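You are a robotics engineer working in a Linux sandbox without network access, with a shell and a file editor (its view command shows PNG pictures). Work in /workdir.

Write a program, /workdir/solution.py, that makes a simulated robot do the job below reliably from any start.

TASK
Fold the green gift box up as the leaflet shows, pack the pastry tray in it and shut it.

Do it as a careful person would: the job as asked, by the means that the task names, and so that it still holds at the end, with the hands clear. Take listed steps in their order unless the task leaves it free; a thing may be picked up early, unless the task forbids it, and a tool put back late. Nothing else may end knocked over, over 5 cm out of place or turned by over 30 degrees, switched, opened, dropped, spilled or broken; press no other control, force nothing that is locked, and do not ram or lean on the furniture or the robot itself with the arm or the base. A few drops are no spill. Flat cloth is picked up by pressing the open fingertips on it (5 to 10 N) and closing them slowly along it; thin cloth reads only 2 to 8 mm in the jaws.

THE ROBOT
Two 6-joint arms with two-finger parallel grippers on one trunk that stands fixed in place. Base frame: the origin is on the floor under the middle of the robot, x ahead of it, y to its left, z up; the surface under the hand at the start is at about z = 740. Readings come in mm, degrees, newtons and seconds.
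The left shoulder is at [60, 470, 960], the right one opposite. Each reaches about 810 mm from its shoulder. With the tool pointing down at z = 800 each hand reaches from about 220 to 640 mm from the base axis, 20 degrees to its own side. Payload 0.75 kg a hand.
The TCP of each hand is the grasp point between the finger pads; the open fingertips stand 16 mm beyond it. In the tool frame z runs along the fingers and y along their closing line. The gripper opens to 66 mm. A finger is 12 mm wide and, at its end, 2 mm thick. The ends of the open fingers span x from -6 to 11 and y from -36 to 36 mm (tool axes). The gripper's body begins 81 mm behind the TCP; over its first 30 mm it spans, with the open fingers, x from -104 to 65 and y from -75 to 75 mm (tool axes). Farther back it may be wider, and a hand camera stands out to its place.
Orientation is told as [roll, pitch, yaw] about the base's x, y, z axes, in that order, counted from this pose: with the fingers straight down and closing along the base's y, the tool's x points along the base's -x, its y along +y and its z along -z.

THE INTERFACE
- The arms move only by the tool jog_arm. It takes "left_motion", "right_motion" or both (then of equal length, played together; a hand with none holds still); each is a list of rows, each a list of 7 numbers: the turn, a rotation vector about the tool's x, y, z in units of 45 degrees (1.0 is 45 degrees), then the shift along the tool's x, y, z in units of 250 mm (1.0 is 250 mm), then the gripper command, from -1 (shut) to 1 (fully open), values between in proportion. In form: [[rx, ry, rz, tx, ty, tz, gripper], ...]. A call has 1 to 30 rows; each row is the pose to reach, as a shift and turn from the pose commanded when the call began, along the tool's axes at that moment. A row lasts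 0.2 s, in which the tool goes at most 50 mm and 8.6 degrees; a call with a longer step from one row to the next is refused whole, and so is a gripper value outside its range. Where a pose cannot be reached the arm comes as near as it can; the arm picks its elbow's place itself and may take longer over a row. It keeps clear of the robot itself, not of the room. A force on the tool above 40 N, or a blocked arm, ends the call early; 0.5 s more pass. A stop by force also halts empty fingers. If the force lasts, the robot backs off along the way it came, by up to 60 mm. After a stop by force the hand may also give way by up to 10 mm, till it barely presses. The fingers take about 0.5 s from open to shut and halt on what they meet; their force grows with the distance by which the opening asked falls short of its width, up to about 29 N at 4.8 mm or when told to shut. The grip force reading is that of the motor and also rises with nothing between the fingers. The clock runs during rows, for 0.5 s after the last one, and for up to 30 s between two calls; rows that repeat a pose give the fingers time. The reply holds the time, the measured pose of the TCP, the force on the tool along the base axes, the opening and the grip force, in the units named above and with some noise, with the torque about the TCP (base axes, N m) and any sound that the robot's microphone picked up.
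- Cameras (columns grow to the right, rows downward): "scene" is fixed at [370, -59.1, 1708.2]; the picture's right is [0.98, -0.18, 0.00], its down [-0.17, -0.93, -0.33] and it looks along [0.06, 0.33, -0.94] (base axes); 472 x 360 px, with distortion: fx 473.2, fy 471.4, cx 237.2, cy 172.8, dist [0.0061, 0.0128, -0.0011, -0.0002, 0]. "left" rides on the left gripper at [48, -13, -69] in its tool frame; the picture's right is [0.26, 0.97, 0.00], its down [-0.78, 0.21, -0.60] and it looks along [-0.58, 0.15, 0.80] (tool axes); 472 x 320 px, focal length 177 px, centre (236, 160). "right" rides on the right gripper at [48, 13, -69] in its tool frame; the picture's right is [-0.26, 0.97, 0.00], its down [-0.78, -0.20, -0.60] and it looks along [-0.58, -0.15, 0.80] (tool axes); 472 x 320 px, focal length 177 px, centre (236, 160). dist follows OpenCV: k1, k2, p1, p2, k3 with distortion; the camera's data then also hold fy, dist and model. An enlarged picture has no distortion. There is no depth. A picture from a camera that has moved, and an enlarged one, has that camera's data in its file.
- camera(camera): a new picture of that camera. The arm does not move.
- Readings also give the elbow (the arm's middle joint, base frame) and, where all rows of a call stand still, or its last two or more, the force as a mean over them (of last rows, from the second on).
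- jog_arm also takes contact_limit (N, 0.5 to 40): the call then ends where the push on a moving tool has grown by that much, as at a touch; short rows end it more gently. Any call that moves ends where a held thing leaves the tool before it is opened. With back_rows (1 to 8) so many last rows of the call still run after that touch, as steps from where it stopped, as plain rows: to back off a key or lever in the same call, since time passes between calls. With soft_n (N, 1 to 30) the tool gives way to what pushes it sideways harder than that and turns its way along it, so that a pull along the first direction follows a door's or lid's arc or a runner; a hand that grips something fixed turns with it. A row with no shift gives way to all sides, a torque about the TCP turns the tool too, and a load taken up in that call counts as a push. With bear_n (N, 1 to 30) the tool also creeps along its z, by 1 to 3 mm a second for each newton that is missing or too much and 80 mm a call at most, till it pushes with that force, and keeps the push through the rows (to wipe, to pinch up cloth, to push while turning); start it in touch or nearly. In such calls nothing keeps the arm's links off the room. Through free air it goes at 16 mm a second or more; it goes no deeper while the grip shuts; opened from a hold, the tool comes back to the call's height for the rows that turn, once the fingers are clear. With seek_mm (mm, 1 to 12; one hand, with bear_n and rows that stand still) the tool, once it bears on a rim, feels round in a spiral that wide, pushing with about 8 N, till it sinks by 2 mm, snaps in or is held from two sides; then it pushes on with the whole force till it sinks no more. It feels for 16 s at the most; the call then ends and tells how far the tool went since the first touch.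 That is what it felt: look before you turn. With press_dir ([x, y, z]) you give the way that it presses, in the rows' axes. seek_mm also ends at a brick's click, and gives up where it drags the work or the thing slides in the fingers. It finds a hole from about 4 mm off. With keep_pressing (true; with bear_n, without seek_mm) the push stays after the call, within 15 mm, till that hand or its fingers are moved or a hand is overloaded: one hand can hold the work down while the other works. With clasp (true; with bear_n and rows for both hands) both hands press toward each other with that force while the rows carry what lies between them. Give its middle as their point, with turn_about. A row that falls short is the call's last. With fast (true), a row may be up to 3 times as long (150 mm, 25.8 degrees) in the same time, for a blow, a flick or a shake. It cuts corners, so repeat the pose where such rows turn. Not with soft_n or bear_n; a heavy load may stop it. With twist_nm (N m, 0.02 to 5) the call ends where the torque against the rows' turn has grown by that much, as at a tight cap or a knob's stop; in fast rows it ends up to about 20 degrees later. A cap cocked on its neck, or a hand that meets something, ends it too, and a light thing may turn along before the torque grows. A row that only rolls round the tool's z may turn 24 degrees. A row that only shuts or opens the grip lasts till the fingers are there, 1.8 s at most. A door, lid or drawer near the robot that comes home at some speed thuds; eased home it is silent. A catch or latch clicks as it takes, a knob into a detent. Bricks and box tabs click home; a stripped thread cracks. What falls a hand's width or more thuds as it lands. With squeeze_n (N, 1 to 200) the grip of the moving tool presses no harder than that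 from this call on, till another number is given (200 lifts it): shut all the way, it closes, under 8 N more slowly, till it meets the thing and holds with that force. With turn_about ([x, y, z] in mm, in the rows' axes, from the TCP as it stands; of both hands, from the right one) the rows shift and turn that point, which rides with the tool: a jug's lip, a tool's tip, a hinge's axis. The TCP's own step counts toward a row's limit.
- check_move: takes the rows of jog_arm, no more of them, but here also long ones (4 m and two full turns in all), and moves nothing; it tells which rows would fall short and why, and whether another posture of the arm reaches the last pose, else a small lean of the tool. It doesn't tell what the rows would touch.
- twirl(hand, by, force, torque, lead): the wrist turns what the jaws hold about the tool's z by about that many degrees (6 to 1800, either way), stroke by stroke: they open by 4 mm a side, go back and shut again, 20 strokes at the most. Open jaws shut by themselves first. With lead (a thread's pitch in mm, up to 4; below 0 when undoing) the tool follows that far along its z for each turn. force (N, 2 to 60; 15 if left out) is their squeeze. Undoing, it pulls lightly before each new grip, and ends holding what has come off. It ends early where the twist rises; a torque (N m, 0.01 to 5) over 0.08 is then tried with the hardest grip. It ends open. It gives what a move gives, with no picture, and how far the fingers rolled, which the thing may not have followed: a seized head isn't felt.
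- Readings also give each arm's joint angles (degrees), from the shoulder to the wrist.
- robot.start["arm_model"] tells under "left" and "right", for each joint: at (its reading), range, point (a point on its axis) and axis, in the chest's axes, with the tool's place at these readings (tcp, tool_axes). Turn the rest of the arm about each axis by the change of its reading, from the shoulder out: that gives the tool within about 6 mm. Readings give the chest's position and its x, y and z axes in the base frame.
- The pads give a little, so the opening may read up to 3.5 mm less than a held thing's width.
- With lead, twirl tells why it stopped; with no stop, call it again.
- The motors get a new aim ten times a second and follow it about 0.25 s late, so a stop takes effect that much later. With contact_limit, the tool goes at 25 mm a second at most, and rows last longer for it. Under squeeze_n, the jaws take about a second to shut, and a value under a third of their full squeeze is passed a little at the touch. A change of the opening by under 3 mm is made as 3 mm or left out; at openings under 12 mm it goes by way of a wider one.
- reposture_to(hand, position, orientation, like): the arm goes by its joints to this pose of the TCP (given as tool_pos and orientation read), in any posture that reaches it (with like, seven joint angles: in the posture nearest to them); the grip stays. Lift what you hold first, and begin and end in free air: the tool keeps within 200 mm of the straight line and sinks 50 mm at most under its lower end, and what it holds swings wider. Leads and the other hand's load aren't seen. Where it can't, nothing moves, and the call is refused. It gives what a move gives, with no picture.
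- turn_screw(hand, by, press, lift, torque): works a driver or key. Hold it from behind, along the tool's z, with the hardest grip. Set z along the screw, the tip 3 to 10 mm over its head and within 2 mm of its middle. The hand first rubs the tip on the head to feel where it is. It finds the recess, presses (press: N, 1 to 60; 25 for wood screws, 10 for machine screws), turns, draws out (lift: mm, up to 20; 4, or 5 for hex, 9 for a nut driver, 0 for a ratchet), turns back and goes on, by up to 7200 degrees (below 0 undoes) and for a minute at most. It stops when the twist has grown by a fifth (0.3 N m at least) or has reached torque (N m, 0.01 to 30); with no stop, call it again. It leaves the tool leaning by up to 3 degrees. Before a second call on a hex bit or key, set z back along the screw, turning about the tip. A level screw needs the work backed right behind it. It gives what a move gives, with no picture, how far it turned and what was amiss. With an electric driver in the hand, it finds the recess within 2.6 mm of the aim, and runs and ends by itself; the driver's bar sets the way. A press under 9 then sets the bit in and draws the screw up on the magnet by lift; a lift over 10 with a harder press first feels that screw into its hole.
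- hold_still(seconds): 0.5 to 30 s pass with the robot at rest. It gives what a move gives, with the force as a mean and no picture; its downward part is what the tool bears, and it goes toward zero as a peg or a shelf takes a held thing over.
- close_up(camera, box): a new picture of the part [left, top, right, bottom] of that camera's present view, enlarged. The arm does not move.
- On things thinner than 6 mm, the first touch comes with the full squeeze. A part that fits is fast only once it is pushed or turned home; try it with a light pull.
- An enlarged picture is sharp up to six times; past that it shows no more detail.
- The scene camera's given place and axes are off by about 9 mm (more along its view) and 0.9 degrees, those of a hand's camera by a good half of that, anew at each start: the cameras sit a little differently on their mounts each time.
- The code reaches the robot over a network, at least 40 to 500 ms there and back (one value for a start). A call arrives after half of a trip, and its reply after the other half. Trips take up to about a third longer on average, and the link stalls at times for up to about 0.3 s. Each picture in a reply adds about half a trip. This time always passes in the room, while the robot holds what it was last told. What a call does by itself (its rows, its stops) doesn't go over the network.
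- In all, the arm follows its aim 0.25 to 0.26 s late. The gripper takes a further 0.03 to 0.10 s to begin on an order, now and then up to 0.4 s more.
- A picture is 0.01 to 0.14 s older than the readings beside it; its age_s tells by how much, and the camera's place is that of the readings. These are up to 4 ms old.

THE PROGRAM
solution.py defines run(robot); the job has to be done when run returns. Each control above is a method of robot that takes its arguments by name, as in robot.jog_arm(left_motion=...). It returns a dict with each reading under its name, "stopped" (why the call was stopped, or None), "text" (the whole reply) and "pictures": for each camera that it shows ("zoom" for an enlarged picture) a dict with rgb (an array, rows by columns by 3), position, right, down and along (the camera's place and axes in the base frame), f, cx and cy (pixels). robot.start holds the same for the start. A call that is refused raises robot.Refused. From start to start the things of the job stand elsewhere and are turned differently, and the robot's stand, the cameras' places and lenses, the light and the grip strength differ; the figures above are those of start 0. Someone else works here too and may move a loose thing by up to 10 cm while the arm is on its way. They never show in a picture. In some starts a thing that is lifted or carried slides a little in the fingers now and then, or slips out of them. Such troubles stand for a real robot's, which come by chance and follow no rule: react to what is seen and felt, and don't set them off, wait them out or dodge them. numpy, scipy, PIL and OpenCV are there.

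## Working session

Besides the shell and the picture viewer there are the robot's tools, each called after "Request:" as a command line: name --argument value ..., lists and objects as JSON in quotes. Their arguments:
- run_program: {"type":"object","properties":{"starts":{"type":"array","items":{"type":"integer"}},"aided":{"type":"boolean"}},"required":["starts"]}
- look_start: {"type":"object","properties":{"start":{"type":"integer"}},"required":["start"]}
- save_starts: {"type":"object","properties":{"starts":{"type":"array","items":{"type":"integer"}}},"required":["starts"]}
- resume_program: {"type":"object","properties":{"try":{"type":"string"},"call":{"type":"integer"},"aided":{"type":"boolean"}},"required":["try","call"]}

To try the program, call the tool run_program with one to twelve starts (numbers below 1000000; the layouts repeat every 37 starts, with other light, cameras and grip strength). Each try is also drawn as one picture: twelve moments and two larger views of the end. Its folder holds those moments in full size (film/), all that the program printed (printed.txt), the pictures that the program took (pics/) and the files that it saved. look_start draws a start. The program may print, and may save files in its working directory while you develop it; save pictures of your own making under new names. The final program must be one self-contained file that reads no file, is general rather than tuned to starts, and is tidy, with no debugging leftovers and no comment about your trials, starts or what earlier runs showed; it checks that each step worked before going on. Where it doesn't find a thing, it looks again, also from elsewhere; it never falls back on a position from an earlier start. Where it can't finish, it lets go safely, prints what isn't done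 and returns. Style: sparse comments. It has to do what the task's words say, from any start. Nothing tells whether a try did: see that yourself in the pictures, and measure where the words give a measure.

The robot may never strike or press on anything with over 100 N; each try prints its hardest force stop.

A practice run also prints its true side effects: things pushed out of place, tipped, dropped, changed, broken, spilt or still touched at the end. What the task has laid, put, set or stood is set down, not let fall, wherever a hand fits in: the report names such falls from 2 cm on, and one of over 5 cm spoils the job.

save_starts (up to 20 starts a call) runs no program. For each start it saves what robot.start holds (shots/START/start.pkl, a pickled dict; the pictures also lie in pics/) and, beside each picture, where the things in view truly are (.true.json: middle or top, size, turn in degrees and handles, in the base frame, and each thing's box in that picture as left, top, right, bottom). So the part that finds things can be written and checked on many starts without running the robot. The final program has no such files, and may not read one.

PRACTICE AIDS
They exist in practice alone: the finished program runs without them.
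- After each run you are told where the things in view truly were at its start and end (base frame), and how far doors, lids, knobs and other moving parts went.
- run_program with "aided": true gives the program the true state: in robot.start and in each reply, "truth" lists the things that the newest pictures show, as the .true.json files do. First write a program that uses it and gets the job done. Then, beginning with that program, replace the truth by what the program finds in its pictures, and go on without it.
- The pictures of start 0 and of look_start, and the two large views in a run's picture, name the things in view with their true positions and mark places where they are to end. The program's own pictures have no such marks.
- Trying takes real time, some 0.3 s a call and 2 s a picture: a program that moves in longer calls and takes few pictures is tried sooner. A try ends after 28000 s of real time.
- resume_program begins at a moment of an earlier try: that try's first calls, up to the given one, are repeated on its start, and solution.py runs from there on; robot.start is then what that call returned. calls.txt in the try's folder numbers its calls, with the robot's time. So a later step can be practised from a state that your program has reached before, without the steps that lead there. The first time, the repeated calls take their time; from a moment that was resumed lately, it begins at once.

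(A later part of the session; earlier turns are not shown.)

```bash
cd /workdir && cat src/fold3.py src/fold9.py src/dbg.py src/model.py mk.sh lg sm
```

```text
class Packing(Sides):
    """Putting the tray in, folding the lid's flaps and shutting it."""

    def tray_is_in(self, view):
        middle = self.box.at(0, 0, CARD + 14)
        place = find_tray(view, middle[:2] - 25, middle[:2] + 25, middle[2])
        if place is None:
            return False
        u, v, _ = (point(*place[:2], 0) - middle) @ self.box.axes()
        return -14 < u < 21 and abs(v) < 10 and abs(np.cos(np.radians(place[2] - self.box.state['yaw']))) < 0.15

    def pack_tray(self):
        arm = self.right
        if self.retries:
            self.withdraw(self.left, arm)
            if self.tray_is_in(self.eyes.scene(self.box.corners())):
                return
            self.search_tray()
        self.bring_box(LID_NEAR)
        height = self.pick_tray()
        u, v, _ = self.box.axes().T
        tip, R = self.box.at(3, 0, height + CARD), hand_axes(UP, u * np.sign(u @ arm.aim()[1][:, 1]))
        self.rig.move({arm: [(tip + 195 * v + 18 * UP, R), (tip + 180 * v + 70 * UP,), (tip + 70 * UP,)]}, rest=2)
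        self.look([arm], ['lid'])
        held = arm.pose()[0]
        place = find_tray(self.eyes.hand(arm), held[:2] - 25, held[:2] + 25, held[2] - height + 14)
        if arm.width < 47:
            raise Failed('the tray has left the fingers')
        slid = 0 if place is None else (place[:2] - held[:2]) @ v[:2]
        say(self, 'over box %.1f' % slid, arm)
        tip = self.box.at(3, -slid, height + CARD)
        self.rig.move({arm: [(tip + 62 * UP, hand_axes(UP, self.box.axes()[:, 0] * (u @ R[:, 1]))), (tip + 15 * UP,)]}, speed=60)
        self.put_tray(tip, 63)
        self.withdraw(arm)
        self.look([], ['lid', 'tuck'])
        if not self.tray_is_in(self.eyes.scene(self.box.corners())):
            raise Failed('the tray does not lie in the box')

    def oblique(self, along, across, side, lean):
        """Tool axes for a hand that comes along a panel and leans to this side of the box."""
        R = hand_axes(along + lean * self.outward(side), across)
        return R if R[:, 0] @ self.outward(side) > 0 else R * [-1, -1, 1]

    def wing_goal(self, side, angle):
        crease = self.crease(side + ' wing', 165)
        R = hand_axes(UP - SIDES[side] * Y + np.interp(angle, [0, 130], [-0.27, 0.15]) * X, Y)
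        push = crease.along(angle + 90)
        return crease.at(36, angle, CARD / 2 + overhang(R, push)), R, 0, 1.5 * push * (angle > 0)

    def fold_wing(self, side):
        """One hand pinches the lid, the other sweeps the wing."""
        worker, holder = self.crew(side)
        name, other = side + ' wing', 'left' if side == 'right' else 'right'
        self.loosen([name])
        self.bring_box(LID_NEAR)

        def grip(angle, out=0):
            lid = self.crease('lid', -25 * SIDES[side])
            R = self.oblique(lid.along(angle), lid.along(angle + 90), other, 0.4)
            return lid.at(86, angle) - out * R[:, 2], R

        self.approach({holder: (*grip(self.box.state['lid'], 85), 50)}, 200)
        rest = self.box.state['lid']
        self.rig.move({holder: [grip(rest), (None, None, None, None, 0.4), (None, None, 0), (None, None, None, None, 0.4),
                                grip((rest - 15) / 2), grip(-15)]}, speed=70)
        self.box.state['lid'] = -15
        tip, R = self.wing_goal(side, -25)[:2]
        self.rig.travel({worker: (tip + 45 * self.outward(side) + 15 * UP, R, 0)}, 130, 1)
        self.look([worker], ['lid'], 4)
        self.rig.move({worker: [self.wing_goal(side, a) for a in (-25, 0, 20, 40, 60, 80, 100, 120, 135)]}, speed=60)
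        crease = self.crease(name, 165)
        self.overbend(worker, lambda a: self.wing_goal(side, a), lambda: crease.angle_of(worker.pose()[0], 5), 149)
        tip, R = self.wing_goal(side, 60)[:2]
        self.rig.move({worker: [self.wing_goal(side, a) for a in (130, 110, 90)]
                       + [(tip, R, 0, FREE), (tip + 45 * self.outward(side) + 20 * UP,)]}, speed=80)
        self.rig.move({holder: [grip(-27), (None, None, 50), grip(-27, 85)]}, speed=80)
        self.box.state.update({name: 92, 'lid': -30})
        self.withdraw(worker, holder, height=200)
        self.look([], ['lid', 'tuck'], scans=[[name]])
        self.demand(name, 75)

    def hold_rim(self, goal):
        self.hold(self.left, (0, -86, 57), self.crease('right outer').hand(38), self.right, goal, 200)

    def fold_tuck(self):
        worker, holder = self.right, self.left
        self.bring_box(LID_NEAR)

        def goal(angle, tuck, out=0):
            lid = self.crease('lid', -20)
            R = self.oblique(lid.along(angle + tuck), lid.along(angle + tuck + 90), 'left', np.interp(tuck, [0, 80], [0.45, 0.9]))
            return lid.at(LID, angle) + 25 * lid.along(angle + tuck) - out * R[:, 2], R

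        lid, tuck = self.box.state['lid'], self.box.state['tuck']
        self.hold_rim((*goal(lid, tuck, 55), 40))
        self.rig.move({worker: [goal(lid, tuck), (None, None, None, None, 0.4), (None, None, 0), (None, None, None, None, 0.4)]
                       + [goal(*pose) for pose in np.linspace((lid, tuck), (-32, 115), 7)]}, speed=60, rest=20)
        say(self, 'tuck bent', worker, holder)
        self.rig.move({worker: [goal(-30, 90), goal(-28, 70), (None, None, 40), goal(-28, 70, 60)]}, speed=80, rest=1)
        self.box.state.update({'lid': -30, 'tuck': 65})
        self.look([worker, holder], ['lid', 'tuck'], 10)
        self.demand('tuck', 50)
        self.unhold(holder)

    def shut_lid(self):
        """Bring the lid over with one finger while the other keeps the tuck bent till it is inside the front wall."""
        worker, holder = self.right, self.left
        self.bring_box(LID_NEAR)

        def goal(angle, depth, lean=0, width=OPEN, tuck=None):
            lid, push = self.crease('lid'), 0
            rear = lid.at(LID - depth, angle, CARD / 2)
            if tuck:
                front = lid.at(LID, angle) + depth * lid.along(angle + tuck) - CARD / 2 * lid.along(angle + tuck + 90)
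                lean, width, push = angle - 90 + tuck / 2, np.linalg.norm(front - rear), np.interp(tuck, [65, 110], [0, 3.5])
            R = self.oblique(lid.along(lean), lid.along(lean + 90), 'left', np.interp(lean, [-25, 25], [0.45, 0.85]))
            return rear + width / 2 * lid.along(lean + 90) + 2.6 * lid.along(lean), R, width, -push * lid.along(lean)

        rest = min(self.box.state['lid'], 25)
        tip, R = goal(rest - 6, 20, -15)[:2]
        self.hold_rim((tip - 85 * R[:, 2], R, OPEN))
        opening = [goal(a, 20, np.interp(a, [-30, 10], [-15, -25])) for a in np.linspace(rest - 6, 28, 5)]
        self.rig.move({worker: opening + [goal(a, depth, tuck=tuck) for a, depth, tuck in [
            (32, 30, 65), (36, 32, 90), (42, 33, 114), (52, 33, 114)]]}, speed=50)
        say(self, 'half shut', worker)
        self.rig.move({worker: [goal(60, 32, tuck=114), goal(68, 29, tuck=110)]}, speed=40)
        say(self, 'tuck in', worker)
        self.rig.move({worker: [goal(70, 27, 0, 45), goal(80, 22, 0, 50), goal(90, 18, 0, 50), (None, None, None, -8 * UP)]}, speed=40, rest=20)
        say(self, 'pressed', worker, holder)
        self.rig.move({worker: [(None, None, None, FREE), (worker.aim()[0] + 60 * UP,)]}, speed=40)
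        self.unhold(holder)
        self.withdraw(worker, holder)
        self.box.state.update({'lid': 88, 'tuck': 90})
        self.inspect()
        self.demand('lid', 81)
        self.demand('tuck', 78)
        self.withdraw(worker, holder)
def persist(job, step, tries=5):
    """Run a step till its checks pass; after a failure let go and look at everything anew."""
    for job.retries in range(tries):
        try:
            if job.retries:
                job.let_go()
                job.inspect()
            step()
            return True
        except (Failed, job.robot.Refused) as trouble:
            print('Trying again:', trouble)
            out('  ** FAILED', str(trouble)[:150])
    return False


def steps_of(job):
    steps = [('find the box', job.look_round), ('clear the tray away', job.clear_tray), ('lay the blank out', job.lay_out),
             ('raise the front wall', job.raise_front), ('raise the back wall', job.raise_back)]
    steps += [(f'fold the {side} ears', partial(job.fold_ears, side)) for side in ('right', 'left')]
    steps += [(f'lock the {side} wall', partial(job.lock_side, side)) for side in SIDES]
    steps += [('check the side walls', job.check_sides), ('pack the tray', job.pack_tray)]
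    steps += [(f'fold the {side} wing', partial(job.fold_wing, side)) for side in SIDES]
    return steps + [('fold the tuck', job.fold_tuck), ('shut the lid', job.shut_lid)]
import pickle, time, copy, traceback, base64, zlib
np.set_printoptions(precision=1, suppress=True, linewidth=220)
LOG = []
JOB = []
SHORT = {'left wall top': 'Lt', 'right wall top': 'Rt', 'right inner wall': 'Ri', 'right outer wall': 'Ro', 'left inner wall': 'Li', 'left outer wall': 'Lo',
         'right front ear': 'RFe', 'right back ear': 'RBe', 'left front ear': 'LFe', 'left back ear': 'LBe', 'front wall': 'F', 'back wall': 'B', 'lid': 'lid',
         'tuck flap': 'tuck', 'left lid wing': 'Lw', 'right lid wing': 'Rw'}
def truth(reply):
    return {t['name'].replace('green gift box ', ''): t for t in reply.get('truth') or []}
def tstr(reply):
    T = truth(reply)
    s = ''
    if 'green gift box' in T:
        b = T['green gift box']; s = 'box %d,%d,%d y%d t%d' % (*b['centre'], b['yaw'] + 90, b['tilt'])
    if 'pastry tray' in T:
        b = T['pastry tray']; s += ' tray %d,%d,%d y%d t%d' % (*b['centre'], b['yaw'], b['tilt'])
    return s + ' ' + ' '.join('%s=%.0f' % (v, T[k]['now']) for k, v in SHORT.items() if k in T and abs(T[k]['now']) > 0.5)
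PLAIN = (np.ndarray, list, tuple, dict, float, int, str, type(None), np.floating)
def snapshot(job):
    keep = lambda o, skip=(): copy.deepcopy({k: v for k, v in vars(o).items() if isinstance(v, PLAIN) and k not in skip})
    return dict(arms={a.name: keep(a) for a in (job.left, job.right)}, job=keep(job), box=job.box and dict(job.box.state),
                eyes=keep(job.eyes, ('sightings', 'fingers', 'misfit', 'views')))
def TRACE(rig):
    r = rig.reply
    LOG.append(dict(r={k: v for k, v in r.items() if k != 'pictures'}, state=snapshot(JOB[0])))
    extra = [l for l in r['text'].split('\n') if 'joints allow' not in l and not l.startswith(('left_', 'right_', 'time', 'chest', 'stop', 'camera', 'picture'))]
    if extra or r['stopped']: out('   !!', (r['stopped'] or '')[:90], [e.replace('approached as far as the arm can', '')[:150] for e in extra])
OUT = open('log.txt', 'w')
def out(*a):
    print(*a, file=OUT); OUT.flush()
def bstr(box):
    s = box.state
    short = lambda k: SHORT.get(k.replace('top', 'inner') + ' wall') or SHORT.get(k) or SHORT.get(k + ' flap') or SHORT.get(k.replace('wing', 'lid wing')) or k
    return 'est %.1f,%.1f y%.1f ' % (s['x'], s['y'], s['yaw']) + ' '.join('%s=%.0f' % (short(k), v) for k, v in s.items() if k not in ('x', 'y', 'z', 'yaw') and abs(v) > 0.5)
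def say(job, label, *arms):
    rig = job.rig
    if LOG: LOG[-1]['state'] = snapshot(job)
    loc = lambda p: (p - job.box.at(0, 0, 0)) @ job.box.axes()
    out('%5.1f %s' % (rig.reply['time'], label), *['%s%s e%s F%s w%.0f' % (a.name[0], loc(a.pose()[0]), loc(a.pose()[0]) - loc(a.aim()[0]), (a.force @ job.box.axes()).round().astype(int), a.width) for a in arms],
        '|', tstr(rig.reply) if arms else tstr(rig.reply) + ' | ' + bstr(job.box))
def begin(robot):
    st = pickle.loads(zlib.decompress(base64.b64decode(STATE))) if 'STATE' in globals() else None
    if st:
        for k, v in {**st['start'], **st['r']}.items(): robot.start.setdefault(k, v)
        robot.start['arm_model'] = st['start']['arm_model']
        robot.start['pictures'] = {k: dict(st['scene'], rgb=np.zeros((360, 472, 3), np.uint8)) for k in ('scene', 'left', 'right')}
    job = Packing(robot); JOB.append(job)
    if st:
        s = st['state']
        for a in (job.left, job.right): vars(a).update(s['arms'][a.name])
        vars(job).update(s['job']); vars(job.eyes).update(s['eyes'])
        job.box = Box(0, 0, 0); job.box.state.update({k: v for k, v in s['box'].items() if k in job.box.state})
    return job
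VIEWS = []
def keep_views(job, views, names, spread, scans):
    VIEWS.append(dict(t=job.rig.reply['time'], names=names, spread=spread, scans=scans, loose=list(job.loose), state=dict(job.box.state), truth=truth(job.rig.reply),
                      views=[dict(rgb=v.rgb.astype(np.uint8), position=v.p, right=v.R[:, 0], down=v.R[:, 1], along=v.R[:, 2], f=v.f[0], fy=v.f[1], cx=v.c[0], cy=v.c[1]) for v in views]))
def chain(job, first=0, last=99):
    for k, (name, step) in enumerate(steps_of(job)):
        if first <= k <= last:
            out('## %d %s  t=%.0f' % (k, name, job.rig.reply['time']))
            if not persist(job, step):
                out('GAVE UP'); job.let_go(); return
    out('DONE')
def run(robot):
    job = begin(robot)
    try:
        script(job)
    except Exception:
        out(traceback.format_exc()[-900:])
    finally:
        pickle.dump(VIEWS, open('views.pkl', 'wb'))
        scene = {k: v for k, v in robot.start['pictures']['scene'].items() if k != 'rgb'}
        pickle.dump(dict(start={k: v for k, v in robot.start.items() if k not in ('pictures', 'truth')}, scene=scene, log=LOG), open('log.pkl', 'wb'))
CARD = 2.6
SIDES = {'left': 1, 'right': -1}
PLACE = ['x', 'y', 'yaw']


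def mirrored(half):
    return half + [(u, -v) for u, v in half[::-1]]


def make_panels():
    """name: (parent, point on the crease, crease axis, outline), flat; u points to the lid, v to the left."""
    notch = [(-106.4, 11.6), (-101.2, 9.7), (-97.2, 5.9), (-95.7, 1)]
    tuck = [(206.2, 72.2), (232, 72.2), (240.7, 70.7), (247.7, 66.3), (253.2, 58.5), (254.9, 49)]
    ear = [(55, 85), (55, 128), (59, 132), (88.5, 132), (102.7, 107), (104, 85)]
    wing = [(109.8, 77), (110.7, 85), (113.3, 90.7), (119.7, 99.4), (129.6, 108.5), (141.6, 117),
            (151.7, 122.5), (183, 122.5), (199.5, 77)]
    panels = {
        'base': (None, (0, 0), (0, 1), mirrored([(-51.5, 88.2), (51.5, 88.2)])),
        'front': ('base', (-51.5, 0), (0, 1), mirrored([(-51.5, 85), (-106.4, 85)] + notch)),
        'back': ('base', (51.5, 0), (0, -1), mirrored([(51.5, 85), (106.5, 85)])),
        'lid': ('back', (106.5, 0), (0, -1), mirrored([(106.5, 77.4), (206.2, 77.4)])),
        'tuck': ('lid', (206.2, 0), (0, -1), mirrored(tuck))}
    for side, s in SIDES.items():
        strip = lambda u0, v0, u1, v1: [(-u0, v0), (-u1, v1), (u1, v1), (u0, v0)]
        for name, parent, at, outline in [
                ('front ear', 'front', 85, [(-u, v) for u, v in ear]), ('back ear', 'back', 85, ear),
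                ('wing', 'lid', 77, wing), ('outer', 'base', 88.2, strip(52.9, 88.2, 52.7, 143.3)),
                ('top', side + ' outer', 143.3, strip(48.8, 143.3, 48.4, 150.1)),
                ('inner', side + ' top', 150.1, strip(48.4, 150.1, 45.4, 202.8))]:
            panels[f'{side} {name}'] = (parent, (0, s * at), (s, 0), [(u, s * v) for u, v in outline])
    return {name: (parent, np.array([*at, 0.0]), np.array([*axis, 0.0]), np.array([[*p, 0.0] for p in outline]))
            for name, (parent, at, axis, outline) in panels.items()}


PANELS = make_panels()
RANGES = {'front': (0, 110), 'back': (0, 110), 'lid': (-60, 90), 'tuck': (0, 110),
          'ear': (-40, 110), 'wing': (0, 110), 'outer': (0, 70), 'top': (0, 70)}


class Box:
    """The box's place on the table and its crease angles in degrees."""

    def __init__(self, x, y, yaw):
        self.state = {'x': x, 'y': y, 'yaw': yaw}
        self.state.update({name: 0.0 for name in PANELS if name != 'base' and not name.endswith('inner')})

    def frames(self, state=None):
        s = state or self.state
        frames = {'base': (turn(UP, s['yaw']), np.array([s['x'], s['y'], TABLE + CARD / 2]))}
        for name, (parent, at, axis, _) in PANELS.items():
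            if parent:
                R, t = frames[parent]
                c, n = np.cos(a := np.radians(s[name.replace('inner', 'top')])), np.sin(a)
                step = c * np.eye(3) + n * np.cross(np.eye(3), axis) + (1 - c) * np.outer(axis, axis)
                frames[name] = R @ step, t + R @ (at - step @ at)
        return frames

    def place(self):
        return np.array([self.state[name] for name in PLACE], float)

    def put(self, place):
        self.state.update(zip(PLACE, place))

    def corners(self):
        return np.vstack([PANELS[name][3] @ R.T + t for name, (R, t) in self.frames().items()])

    def axes(self):
        return turn(UP, self.state['yaw'])

    def at(self, u, v, height):
        """A point in the frame of the box, this high over the table."""
        return np.array([self.state['x'], self.state['y'], TABLE]) + self.axes() @ [u, v, height]

    def standing(self, side):
        return self.state[side + ' outer'] == 90

    def hidden(self, name):
        """Whether this crease is part of a side wall that has been rolled over."""
        return name.endswith(('outer', 'top', 'ear')) and self.standing(name.split()[0])

    def fit(self, views, creases=(), spread=8, drift=8):
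        """Fit the place and these creases to the edges in the views, and tell how many points match."""
        creases = [name for name in dict.fromkeys(creases) if not self.hidden(name)]
        names, spread = PLACE + creases, [drift, drift, drift / 3] + [spread] * len(creases)
        scene = lambda x: (self.frames({**self.state, **dict(zip(names, x))}), [(view.p, view.R) for view in views])
        x, count, _ = fit_edges(views, scene, [self.state[name] for name in names], spread, [16, 10, 6, 4, 3])
        self.state.update(zip(names, x))
        return count

    def scan(self, views, names):
        """Try these creases at all angles, and take those that cover the seen card clearly better."""
        cover = lambda state: sum(view.card[silhouette(view, self.frames(state)) > 0].sum() for view in views)
        grids = [range(low, high + 1, 10) for low, high in (RANGES[name.split()[-1]] for name in names)]
        options = [*product(*grids), [90] * len(names)]
        best = max(({**self.state, **dict(zip(names, angles))} for angles in options), key=cover)
        if cover(best) > cover(self.state) + 150:
            self.state = best
#!/bin/bash
cd /workdir; for f in kin model see fing arm eyes tray job $(ls src | grep -o '^fold[a-z0-9]*') dbg "$@"; do cat src/$f.py; echo; echo; done > solution.py; python3 -m py_compile solution.py
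#!/bin/bash
# lg RUNPATTERN [from] [to]
cd /workdir; for d in runs/${1:-$(ls runs | tail -1)}*; do echo "== $d"; sed -E 's/ (Lo|Ro|RFe|RBe|LFe|LBe|F|B)=(88|89|90)//g; s/ (Lt|Rt)=9[345]//g; s/ (Li|Ri)=(8[456]|90)//g; s/ (tuck|Lw|Rw|Lo|Ro|Li|Ri|Lt|Rt|[LR][FB]e|F|B|lid)=-?[01]\b//g; s/box ([0-9]+,-?[0-9]+),74[0-2] /\1 /; s/ t0 / /; s/\[ +/[/g; s/  +/ /g; s/\.[0-9]?([] ,])/\1/g' $d/log.txt | { [ -n "$TRAY" ] && cat || sed -E 's/ ?tray [-0-9]+,[-0-9]+,[0-9]+ y[-0-9]+( t[0-9]+)?//'; } | grep -v '^ *[~^]*$' | awk -v a=${2:-0} -v b=${3:-99999} '{if ($1+0>0) t=$1+0; if (t>=a && t<=b) print}' | cut -c1-220; done
#!/usr/bin/env python3
import sys,glob,re
for d in sorted(glob.glob('/workdir/runs/*'))[-int(sys.argv[1]):]:
    try: L=open(d+'/log.txt').read().split('\n')
    except Exception: print(d,'no log'); continue
    s=d.split('/')[-1]+':'; step=''
    for l in L:
        if l.startswith('##'): step=l.split()[1]
        elif '** FAILED' in l: s+=' [%s %s]'%(step,l.split('FAILED')[1].strip()[:60])
        elif l.startswith(('GAVE','DONE')): s+=' '+l
        elif 'Error' in l: s+=' ERR '+l[:100]
    print(s)
```

```bash
cd /workdir && cat src/see.py src/fing.py src/eyes.py src/kin.py
```

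```text
PIXEL = 0.5


class View:
    """A picture and its pinhole camera."""

    def __init__(self, picture):
        self.rgb = np.asarray(picture['rgb'], np.float32)
        self.p = np.array(picture['position'], float)
        self.R = Rotation.from_matrix(np.array([picture[k] for k in ('right', 'down', 'along')]).T).as_matrix()
        self.f = np.array([picture['f'], picture.get('fy', picture['f'])])
        self.c = np.array([picture['cx'], picture['cy']])
        red, green, _ = cv2.GaussianBlur(self.rgb, (0, 0), 0.6).transpose(2, 0, 1)
        pale = (red > 0.6 * np.percentile(red, 98)) & (red > 0.85 * green) & (red < 1.5 * green)
        if pale.mean() > 0.02:
            red = red * np.median(green[pale] / red[pale]) * 1.1
        self.tint, self.light = green - red, green + red
        self.green = self.tint / (self.light + 12)
        lit = self.light > 0.4 * np.percentile(self.light, 80)
        self.card = np.where(self.green > 0.1, 1, -1.0 * lit).astype(np.float32)
        self.size = np.array(self.tint.shape[::-1])

    def project(self, points, pose=None):
        p, R = pose or (self.p, self.R)
        local = (np.asarray(points) - p) @ R
        return self.c + self.f * local[..., :2] / np.maximum(local[..., 2:], 5)

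    def on_plane(self, pixels, z):
        rays = (np.asarray(pixels, float) - self.c) / self.f @ self.R.T[:2] + self.R[:, 2]
        return self.p + rays * (z - self.p[2]) / rays[..., 2:]

    def sample(self, image, pixels):
        pixels = np.asarray(pixels, np.float32) - PIXEL
        return cv2.remap(image, pixels[..., 0], pixels[..., 1], cv2.INTER_LINEAR, borderMode=cv2.BORDER_REPLICATE)

    def holds(self, pixels, margin=3):
        return ((pixels > margin) & (pixels < self.size - margin)).all(-1)

    def edges(self, pixels, normals, reach):
        """How far along each normal the green card gives way to the lighter table, and where it does at all."""
        steps = np.arange(-reach - 4, reach + 4.1, 0.5)
        line = pixels[:, None] + steps[:, None] * normals[:, None]
        green, tint, light = (self.sample(image, line) for image in (self.green, self.tint, self.light))
        inner, outer = slice(0, -12), slice(12, None)
        drop = tint[:, 4:-8] - tint[:, 8:-4]
        fine = (green[:, inner] > 0.12) & (green[:, outer] < 0.06) & (light[:, outer] > 1.1 * light[:, inner])
        fine &= self.holds(line[:, inner], 1) & self.holds(line[:, outer], 1)
        score = np.where(fine, drop, 0) / (1 + (steps[6:-6] / reach) ** 2)
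        best = score.argmax(1)
        rows = np.arange(len(pixels))[:, None]
        window = tint[rows, best[:, None] + np.arange(13)]
        share = np.clip((window - window[:, -1:]) / np.maximum(window[:, :1] - window[:, -1:], 1), 0, 1)
        return steps[best] + 0.5 * (share.sum(1) - 0.5), score.max(1) > 0


def make_samples(spacing=4):
    samples = []
    for index, (_, _, _, outline) in enumerate(PANELS.values()):
        for a, b in zip(outline, np.roll(outline, -1, 0)):
            count = max(1, round(np.linalg.norm(b - a) / spacing))
            samples += [(index, *(a + (b - a) * (k + 0.5) / count), *unit(b - a)) for k in range(count)]
    samples = np.array(samples)
    return samples[:, 0].astype(int), samples[:, 1:4], samples[:, 4:]


OWNER, RIM, RUN = make_samples()


def rim_points(frames, eye):
    """The rim samples and their directions, on the face of each panel that the eye sees."""
    R, t = (np.array(part)[OWNER] for part in zip(*frames.values()))
    points = np.einsum('nij,nj->ni', R, RIM) + t
    face = np.clip(8 * (R[:, :, 2] * (eye - points)).sum(1) / np.linalg.norm(eye - points, axis=1), -1, 1)
    return points + CARD / 2 * face[:, None] * R[:, :, 2], np.einsum('nij,nj->ni', R, RUN)


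def silhouette(view, frames, pose=None):
    mask = np.zeros(view.tint.shape, np.uint8)
    eye, axes = pose or (view.p, view.R)
    for name, (R, t) in frames.items():
        corners = PANELS[name][3] @ R.T + t
        corners += CARD / 2 * R[:, 2] * np.sign(R[:, 2] @ (eye - corners[0]))
        depth = (corners - eye) @ axes[:, 2] - 8
        kept = []
        for a, b, da, db in zip(corners, np.roll(corners, -1, 0), depth, np.roll(depth, -1)):
            kept += [a] * int(da > 0) + [a + (b - a) * da / (da - db or 1)] * int(da * db < 0)
        if kept:
            cv2.fillPoly(mask, [np.round((view.project(kept, pose) - PIXEL) * 16).astype(np.int32)], 1, shift=4)
    return mask


def outline(view, frames, pose=None):
    """Indices, pixels and outward normals of the rim samples that lie on the silhouette."""
    eye, axes = pose or (view.p, view.R)
    points, runs = rim_points(frames, eye)
    pixels = view.project(points, pose)
    normals = (view.project(points + 0.1 * runs, pose) - pixels) @ [[0, 1], [-1, 0]]
    normals /= np.linalg.norm(normals, axis=1, keepdims=True) + 1e-9
    mask = silhouette(view, frames, pose)
    near, far = (view.sample(mask, pixels[:, None] + np.array([k, 2 * k])[:, None] * normals[:, None]) for k in (1.8, -1.8))
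    normals[near[:, 0] > far[:, 0]] *= -1
    keep = (near[:, 0] != far[:, 0]) & (np.minimum(near[:, 1], far[:, 1]) == 0) & view.holds(pixels)
    keep &= (points - eye) @ axes[:, 2] > 20
    return np.flatnonzero(keep), pixels[keep], normals[keep]


def agreement(views, frames):
    """The share of the unhidden outline at which the green card does end."""
    good = bad = 0
    for view in views:
        _, pixels, normals = outline(view, frames)
        if len(pixels):
            inside, outside = view.sample(view.card, pixels[:, None] + np.array([[-4], [4]]) * normals[:, None]).T
            good += ((inside > 0) & (outside < 0)).sum()
            bad += ((inside < 0) | (outside > 0)).sum()
    return good / (good + bad + 5)


def fit_edges(views, scene, x, spread, reaches):
    """Fit x so that scene(x), which gives the panel frames and a pose for each view, meets the seen edges."""
    x0, x, spread = np.array(x, float), np.array(x, float), np.array(spread, float)
    for reach in reaches:
        frames, poses = scene(x)
        found = []
        for view, pose in zip(views, poses):
            index, pixels, normals = outline(view, frames, pose)
            gap, seen = view.edges(pixels, normals, reach) if len(index) else (np.zeros(0), np.zeros(0, bool))
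            found.append((index[seen], (pixels + gap[:, None] * normals)[seen], normals[seen]))

        def misses(x):
            frames, poses = scene(x)
            return np.concatenate([((view.project(rim_points(frames, pose[0])[0][index], pose) - pixels) * normals).sum(1)
                                   for view, pose, (index, pixels, normals) in zip(views, poses, found)])

        miss = misses(x)
        J = np.array([(misses(x + 0.01 * d) - miss) / 0.01 for d in np.diag(spread)]).T
        step, noise = np.zeros(len(x)), max(0.5, reach / 5)
        for scale in (3 * noise, 1.5 * noise, noise, noise):
            weight = 1 / (1 + ((miss + J @ step) / scale) ** 2) ** 2 / (3 * noise) ** 2
            info = J.T @ (weight[:, None] * J) + np.eye(len(x))
            step = -np.linalg.solve(info, J.T @ (weight * miss) + (x - x0) / spread)
        x = x + step * spread
    return x, int((np.abs(miss + J @ step) < 1.2).sum()), info / np.outer(spread, spread)
MOUNT = {side: (np.array([48.5, -13.0 * s, -69.0]),
                Rotation.from_matrix(np.array([[0.256 * s, 0.967, 0], [-0.7755, 0.205 * s, -0.597],
                                               [-0.577, 0.153 * s, 0.802]]).T).as_matrix())
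         for side, s in SIDES.items()}
FINGER = np.array([[14.5, 6.0, 0.0], [8.4, 0.0, 16.4], [-1.8, 0.0, 16.4], [-8.5, 0.0, 0.0]])


def finger_points(width, sign):
    return (FINGER + [0, width / 2, 0]) * [1, sign, 1]


def finger_corners(view, hand, width, sign):
    """Pixels of the two corners of one fingertip in its own hand's camera, or None."""
    guess = view.project(finger_points(width, sign), MOUNT[hand])
    shade = np.log(cv2.GaussianBlur(view.rgb[..., 1], (0, 0), 0.6) + 10)
    share = np.linspace(0.15, 0.85, 12)[:, None]
    sides = []
    for a, b in zip(guess, guess[1:]):
        normal = unit(b - a) @ [[0, 1], [-1, 0]] * sign
        sides.append((a + share * (b - a), normal))
    shifts = np.mgrid[-24:25, -24:25].reshape(2, -1).T[:, None]
    contrast = sum(np.minimum(view.sample(shade, shifts + points + 3 * normal)
                              - view.sample(shade, shifts + points - 3 * normal), 0.8).mean(1) for points, normal in sides)
    if contrast.max() < 1.2:
        return None
    lines, steps = [], np.arange(-5, 5.1, 0.25)
    for points, normal in sides:
        points = points + shifts[contrast.argmax()]
        for _ in range(2):
            profile = view.sample(view.rgb[..., 1], points[:, None] + steps[:, None] * normal)
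            low, high = profile[:, :5].mean(1, keepdims=True), profile[:, -5:].mean(1, keepdims=True)
            gap = 5.125 - 0.25 * np.clip((profile - low) / np.maximum(high - low, 1), 0, 1).sum(1)
            index = np.arange(len(gap)) - 5.5
            slope = np.median((gap[6:] - gap[:6]) / 6)
            points = points + (np.median(gap - slope * index) + slope * index)[:, None] * normal
        lines.append(np.cross([*points[0], 1], [*points[-1], 1]))
    corners = np.array([np.cross(a, b) for a, b in zip(lines, lines[1:])])
    corners = corners[:, :2] / corners[:, 2:]
    return corners if np.linalg.norm(np.diff(corners - guess[1:3], axis=0)) < 4.5 else None
def find_box(view, box, yaws):
    """Place and heading of the box, folded as it is thought to be, in a scene picture, or None."""
    cell = 4.0
    x, y = np.meshgrid(np.arange(-150, 950, cell), np.arange(-700, 800, cell), indexing='ij')
    pixels = view.project(np.dstack([x, y, np.full_like(x, TABLE)]))
    votes = (view.holds(pixels, 0) * view.sample(view.card, pixels)).astype(np.float32)
    best = 0.35, None
    for yaw in yaws:
        shape = np.zeros((151, 151), np.uint8)
        for name, (R, t) in box.frames({**box.state, 'yaw': yaw}).items():
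            shadow = view.on_plane(view.project(PANELS[name][3] @ R.T + t), TABLE) - box.at(0, 0, 0)
            cv2.fillPoly(shape, [np.round(shadow[:, 1::-1] / cell + 75).astype(np.int32)], 1)
        shape = 2.0 * shape - cv2.dilate(shape, np.ones((11, 11)))
        score = cv2.matchTemplate(votes, shape.astype(np.float32), cv2.TM_CCORR) / np.abs(shape).sum()
        i, j = np.unravel_index(score.argmax(), score.shape)
        if score[i, j] > best[0]:
            best = score[i, j], (x[i + 75, j + 75], y[i + 75, j + 75], yaw)
    return best[1]


def nudged(pose, x):
    return pose[0] + x[:3], rot(np.radians(x[3:6])) @ pose[1]


def sight_blank(view, box, spread, reach):
    """Pose of a camera in the frame of the flat blank and the root of its information, or None."""
    frames, best = box.frames(), (None, 60, None)
    for guess in np.vstack([np.zeros(6), np.random.default_rng(0).normal(0, 0.45, (6 * (reach > 12), 6)) * spread]):
        reaches = [r for r in (24, 16, 10, 6, 4, 3, 3) if r <= reach]
        fit = fit_edges([view], lambda x: (frames, [nudged((view.p, view.R), x)]), guess, spread, reaches)
        best = max(best, fit, key=lambda fit: fit[1])
    if best[0] is None:
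        return None
    view.p, view.R = p, R = nudged((view.p, view.R), best[0])
    if agreement([view], frames) < 0.7:
        return None
    axes, origin = frames['base']
    cover = np.linalg.inv(best[2]) + np.diag([0.4] * 3 + [0.08] * 3) ** 2
    return axes.T @ (p - origin), axes.T @ R, np.linalg.cholesky(np.linalg.inv(cover)).T


class Eyes:
    """The three cameras, calibrated together with the arms on the flat blank."""

    ARM_SPREAD = np.array([1.5, 1.5, 1.5, 2.5, 2.5, 2.5, 3, 3, 2, 5, 5, 7, 0.5, 0.5, 0.5])
    SCENE_SPREAD = np.array([7, 7, 12, 0.8, 0.8, 0.8])

    def __init__(self, rig):
        self.rig, self.robot = rig, rig.robot
        self.nominal = View(rig.robot.start['pictures']['scene'])
        self.errors = np.zeros(6)
        self.sightings, self.places, self.fingers = [], [], []
        self.told_mounts = {}
        for name, arm in rig.arms.items():
            view, (p, R) = View(rig.robot.start['pictures'][name]), arm.told
            self.told_mounts[name] = R.T @ (view.p - p), R.T @ view.R

    def scene(self, points=None):
        """A scene picture, enlarged to the given points if there are any."""
        if points is None:
            view = View(self.robot.camera(camera='scene')['pictures']['scene'])
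        else:
            pixels = self.nominal.project(points, nudged((self.nominal.p, self.nominal.R), self.errors))
            middle = (pixels.min(0) + pixels.max(0)) / 2
            half = self.nominal.size / 2 * np.clip(((np.ptp(pixels, axis=0) + 20) / self.nominal.size).max(), 0.2, 1)
            middle = np.clip(middle, half, self.nominal.size - half)
            view = View(self.robot.close_up(camera='scene', box=np.r_[middle - half, middle + half].tolist())['pictures']['zoom'])
        view.p, view.R = nudged((self.nominal.p, self.nominal.R), self.errors)
        return view

    def hand(self, arm):
        view = View(self.robot.camera(camera=arm.name)['pictures'][arm.name])
        offset, axes = self.told_mounts[arm.name]
        R = view.R @ axes.T
        arm.q = arm.chain.solve(view.p - R @ offset, R, arm.q)
        view.p, view.R = arm.eye()
        return view

    def survey(self, box, arms):
        """Sight the flat blank with the scene camera and these hands, and refit the calibration and its place."""
        sure = len(self.places) >= 2
        view = self.scene(box.corners())
        box.fit([view], drift=20)
        sighting = sight_blank(view, box, 1.5 * self.SCENE_SPREAD, 6)
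        if sighting is None:
            raise Failed('the blank is not where it was')
        self.sightings.append((len(self.places), None, None, *sighting))
        for arm in arms:
            view = self.hand(arm)
            sighting = sight_blank(view, box, np.repeat([7, 2.0] if sure else [20, 5.0], 3), 16 if sure else 24)
            if sighting is not None:
                self.sightings.append((len(self.places), arm, arm.q, *sighting))
            for sign in (1, -1):
                corners = finger_corners(view, arm.name, arm.width, sign) if arm.width > 60 else None
                if corners is not None:
                    self.fingers.append((arm, finger_points(arm.width, sign)[1:3], (corners - view.c) / view.f))
        self.places.append(box.place().tolist())
        self.calibrate()
        box.put(self.places[-1])

    def calibrate(self):
        arms = list(self.rig.arms.values())
        spread = np.r_[self.ARM_SPREAD, self.ARM_SPREAD, self.SCENE_SPREAD]

        def misses(x):
            errors, places, out = dict(zip(arms, x[:30].reshape(2, 15))), x[36:].reshape(-1, 3), [x[:36] / spread]
            for index, arm, q, p, R, weight in self.sightings:
                eye, axes = arm.eye(q, errors[arm]) if arm else nudged((self.nominal.p, self.nominal.R), x[30:36])
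                heading = turn(UP, places[index, 2])
                origin = np.r_[places[index, :2], TABLE + CARD / 2]
                out.append(weight @ np.r_[origin + heading @ p - eye, np.degrees(rotvec(heading @ R @ axes.T))])
            mounts = {arm: arm.mount(errors[arm]) for arm in arms}
            for arm, points, rays in self.fingers:
                local = (points - mounts[arm][0]) @ mounts[arm][1]
                out.append(((local[:, :2] / local[:, 2:] - rays) / 0.008).ravel())
            return out

        x = np.r_[arms[0].errors, arms[1].errors, self.errors, np.ravel(self.places)]
        for scale in 200, 40, 15, 8, 5, 5:
            parts = misses(x)
            miss = np.concatenate(parts)
            weight = np.concatenate([np.full(len(part), 1 / (1 + part @ part / scale ** 2)) for part in parts])
            weight[:36] = 1
            J = np.array([(np.concatenate(misses(x + step)) - miss) / 0.01 for step in 0.01 * np.eye(len(x))]).T
            x = x - np.linalg.lstsq(weight[:, None] * J, weight * miss, rcond=None)[0]
        arms[0].errors, arms[1].errors, self.errors, self.places = x[:15], x[15:30], x[30:36], x[36:].reshape(-1, 3).tolist()
        self.misfit = np.concatenate(misses(x))
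import re
from contextlib import suppress
from functools import partial
from itertools import product

import cv2
import numpy as np
from scipy.spatial.transform import Rotation

DOWN = np.diag([-1.0, 1.0, -1.0])
JOINTS = [0, 1, 3, 4, 5, 6]


def rot(v):
    return Rotation.from_rotvec(v).as_matrix()


def rotvec(R):
    return Rotation.from_matrix(R).as_rotvec()


def turn(axis, degrees):
    return rot(np.radians(degrees) * unit(axis))


def unit(v):
    v = np.asarray(v, float)
    return v / np.linalg.norm(v)


def from_rpy(angles):
    return Rotation.from_euler('xyz', angles, degrees=True).as_matrix() @ DOWN


def to_rpy(R):
    return Rotation.from_matrix(R @ DOWN).as_euler('xyz', degrees=True)


class Chain:
    """Forward and inverse kinematics of one arm, in the base frame."""

    def __init__(self, model, chest):
        self.at = np.radians(model['at'])[JOINTS]
        self.range = np.radians(model['range'])[JOINTS]
        self.points = np.array(model['point'])[JOINTS] + chest
        self.axes = np.array([unit(model['axis'][j]) for j in JOINTS])
        self.tcp = np.array(model['tcp']) + chest
        self.tool = Rotation.from_matrix(np.array(model['tool_axes']).T).as_matrix()
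        self.skew = [np.cross(np.eye(3), a) for a in self.axes]

    def links(self, q):
        R, t, points, axes = np.eye(3), np.zeros(3), [], []
        for p, a, K, d in zip(self.points, self.axes, self.skew, q - self.at):
            points.append(R @ p + t)
            axes.append(R @ a)
            step = np.eye(3) + np.sin(d) * K + (1 - np.cos(d)) * K @ K
            t = t + R @ (p - step @ p)
            R = R @ step
        return R @ self.tcp + t, R @ self.tool, np.array(points), np.array(axes)

    def pose(self, q):
        return self.links(q)[:2]

    def jacobian(self, q):
        p, _, points, axes = self.links(q)
        return np.vstack([np.cross(axes, p - points).T, axes.T])

    def solve(self, p, R, q, steps=40):
        q = np.array(q, float)
        scale = np.array([1, 1, 1, 200, 200, 200.0])
        for _ in range(steps):
            tcp, tool, points, axes = self.links(q)
            error = np.r_[p - tcp, rotvec(R @ tool.T)] * scale
            if np.abs(error).max() < 0.005:
                break
            J = np.vstack([np.cross(axes, tcp - points).T, axes.T]) * scale[:, None]
            step = np.linalg.solve(J.T @ J + 4 * np.eye(6), J.T @ error)
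            q += step * min(1, 0.35 / np.abs(step).max())
        return q
```

```bash
cd /workdir && ls runs | tail -8; ls runs/050_start24/pics | head -60; TRAY=1 ./lg 050_start24 | head -60; cat replay.py
```

```text
048_start14
048_start23
048_start9
049_start14
050_start14
050_start23
050_start24
050_start9
000_left.json
000_left.png
000_right.json
000_right.png
000_scene.json
000_scene.png
003_scene.json
003_scene.png
004_zoom.json
004_zoom.png
006_zoom.json
006_zoom.png
007_left.json
007_left.png
008_right.json
008_right.png
011_zoom.json
011_zoom.png
012_left.json
012_left.png
013_right.json
013_right.png
016_scene.json
016_scene.png
018_right.json
018_right.png
020_right.json
020_right.png
023_right.json
023_right.png
025_right.json
025_right.png
027_right.json
027_right.png
035_scene.json
035_scene.png
036_zoom.json
036_zoom.png
038_scene.json
038_scene.png
040_right.json
040_right.png
042_right.json
042_right.png
045_right.json
045_right.png
047_right.json
047_right.png
049_right.json
049_right.png
057_scene.json
057_scene.png
058_zoom.json
058_zoom.png
060_scene.json
060_scene.png
062_right.json
062_right.png
064_right.json
064_right.png
== runs/050_start24
## 0 find the box t=0
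 2 located | 292,196 y21 tray 241,-246,754 y7 t0 | est 300,175 y21 
 6 survey | 292,196 y21 tray 241,-246,754 y7 t0 | est 288,188 y22 
 n 3 4 misfit 1.5844800981639995
 11 survey | 292,196 y21 tray 241,-246,754 y7 t0 | est 287,194 y21 
 n 6 7 misfit 1.8379455564781897
## 1 clear the tray away t=12
 tray [260 -245 8] 0.64079005
 tray [237 -249 8] 0.6503857
 tray [260 -245 8] 0.66679746
 tray [237 -249 8] 0.65206176
 tray [260 -245 8] 0.66533667
 tray [237 -249 8] 0.65063953
 ** FAILED the tray could not be seen closely
 34 located | 292,196 y21 tray 241,-246,754 y7 t0 | est 287,194 y21 
 tray [260 -245 8] 0.63961107
 tray [237 -249 8] 0.6552629
 tray [260 -245 8] 0.66361535
 tray [237 -249 8] 0.6556301
 tray [260 -245 8] 0.6745802
 tray [237 -249 8] 0.65408146
 ** FAILED the tray could not be seen closely
 53 located | 292,196 y21 tray 241,-246,754 y7 t0 | est 287,194 y21 
 tray [260 -245 8] 0.6344001
 tray [237 -248 7] 0.6456617
 tray [260 -246 7] 0.6576469
 tray [237 -249 8] 0.6518283
 tray [260 -246 7] 0.6640656
 tray [260 -246 7] 0.66885877
 tray [237 -248 7] 0.71635854
 ** FAILED the tray is no longer under the hand
 75 located | 292,196 y21 tray 241,-246,754 y7 t0 | est 287,194 y21 
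 tray [260 -245 8] 0.63767326
 tray [237 -249 8] 0.652878
 tray [260 -245 8] 0.66688347
 tray [237 -249 8] 0.65276676
 tray [260 -245 8] 0.6666871
 tray [237 -249 8] 0.64623326
 ** FAILED the tray could not be seen closely
 94 located | 292,196 y21 tray 241,-246,754 y7 t0 | est 287,194 y21 
 tray [260 -245 8] 0.63354796
 tray [237 -248 7] 0.6461303
 tray [259 -245 8] 0.6723999
 tray [260 -245 8] 0.6657728
 tray [237 -248 7] 0.7195118
 ** FAILED the tray is no longer under the hand
GAVE UP
import sys,glob,json,pickle,os
import numpy as np
from PIL import Image
def loadpic(f):
    d=json.load(open(f[:-4]+'.json')); d['rgb']=np.array(Image.open(f).convert('RGB')); return d
class Fake:
    class Refused(Exception): pass
    def __init__(s,run):
        s.dir=glob.glob(f'/workdir/runs/{run}*')[0]
        D=pickle.load(open(s.dir+'/log.pkl','rb')); s.log=[l['r'] for l in D['log']]
        fs=sorted(f for f in glob.glob(s.dir+'/pics/*.png'))
        s.start=dict(D['start']); s.start['pictures']={k:loadpic(s.dir+f'/pics/000_{k}.png') for k in('scene','left','right')}
        s.pics=[f for f in fs if not os.path.basename(f).startswith('000')]
    def move(s,**k): return s.log.pop(0)
    jog_arm=reposture_to=hold_still=move
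    def camera(s,camera):
        f=s.pics.pop(0); assert camera in f,(camera,f); return dict(pictures={camera:loadpic(f)})
    def close_up(s,camera,box):
        f=s.pics.pop(0); assert 'zoom' in f,f; return dict(pictures={'zoom':loadpic(f)})
def program():
    os.makedirs('/tmp/w',exist_ok=True); os.chdir('/tmp/w')
    g={}; exec(open('/workdir/solution.py').read(),g); g['OUT']=sys.stdout
    return g
```

```bash
cd /workdir && python3 -c "
from PIL import Image
d='runs/050_start24/pics/'
fs=['016_scene','018_right','020_right','023_right']
ims=[Image.open(d+f+'.png').convert('RGB') for f in fs]
W=Image.new('RGB',(472*2,720))
for k,im in enumerate(ims): W.paste(im,((k%2)*472,(k//2)*360))
W.resize((1416,1080)).save('v/a.png')"
```

```text
(no output)
```

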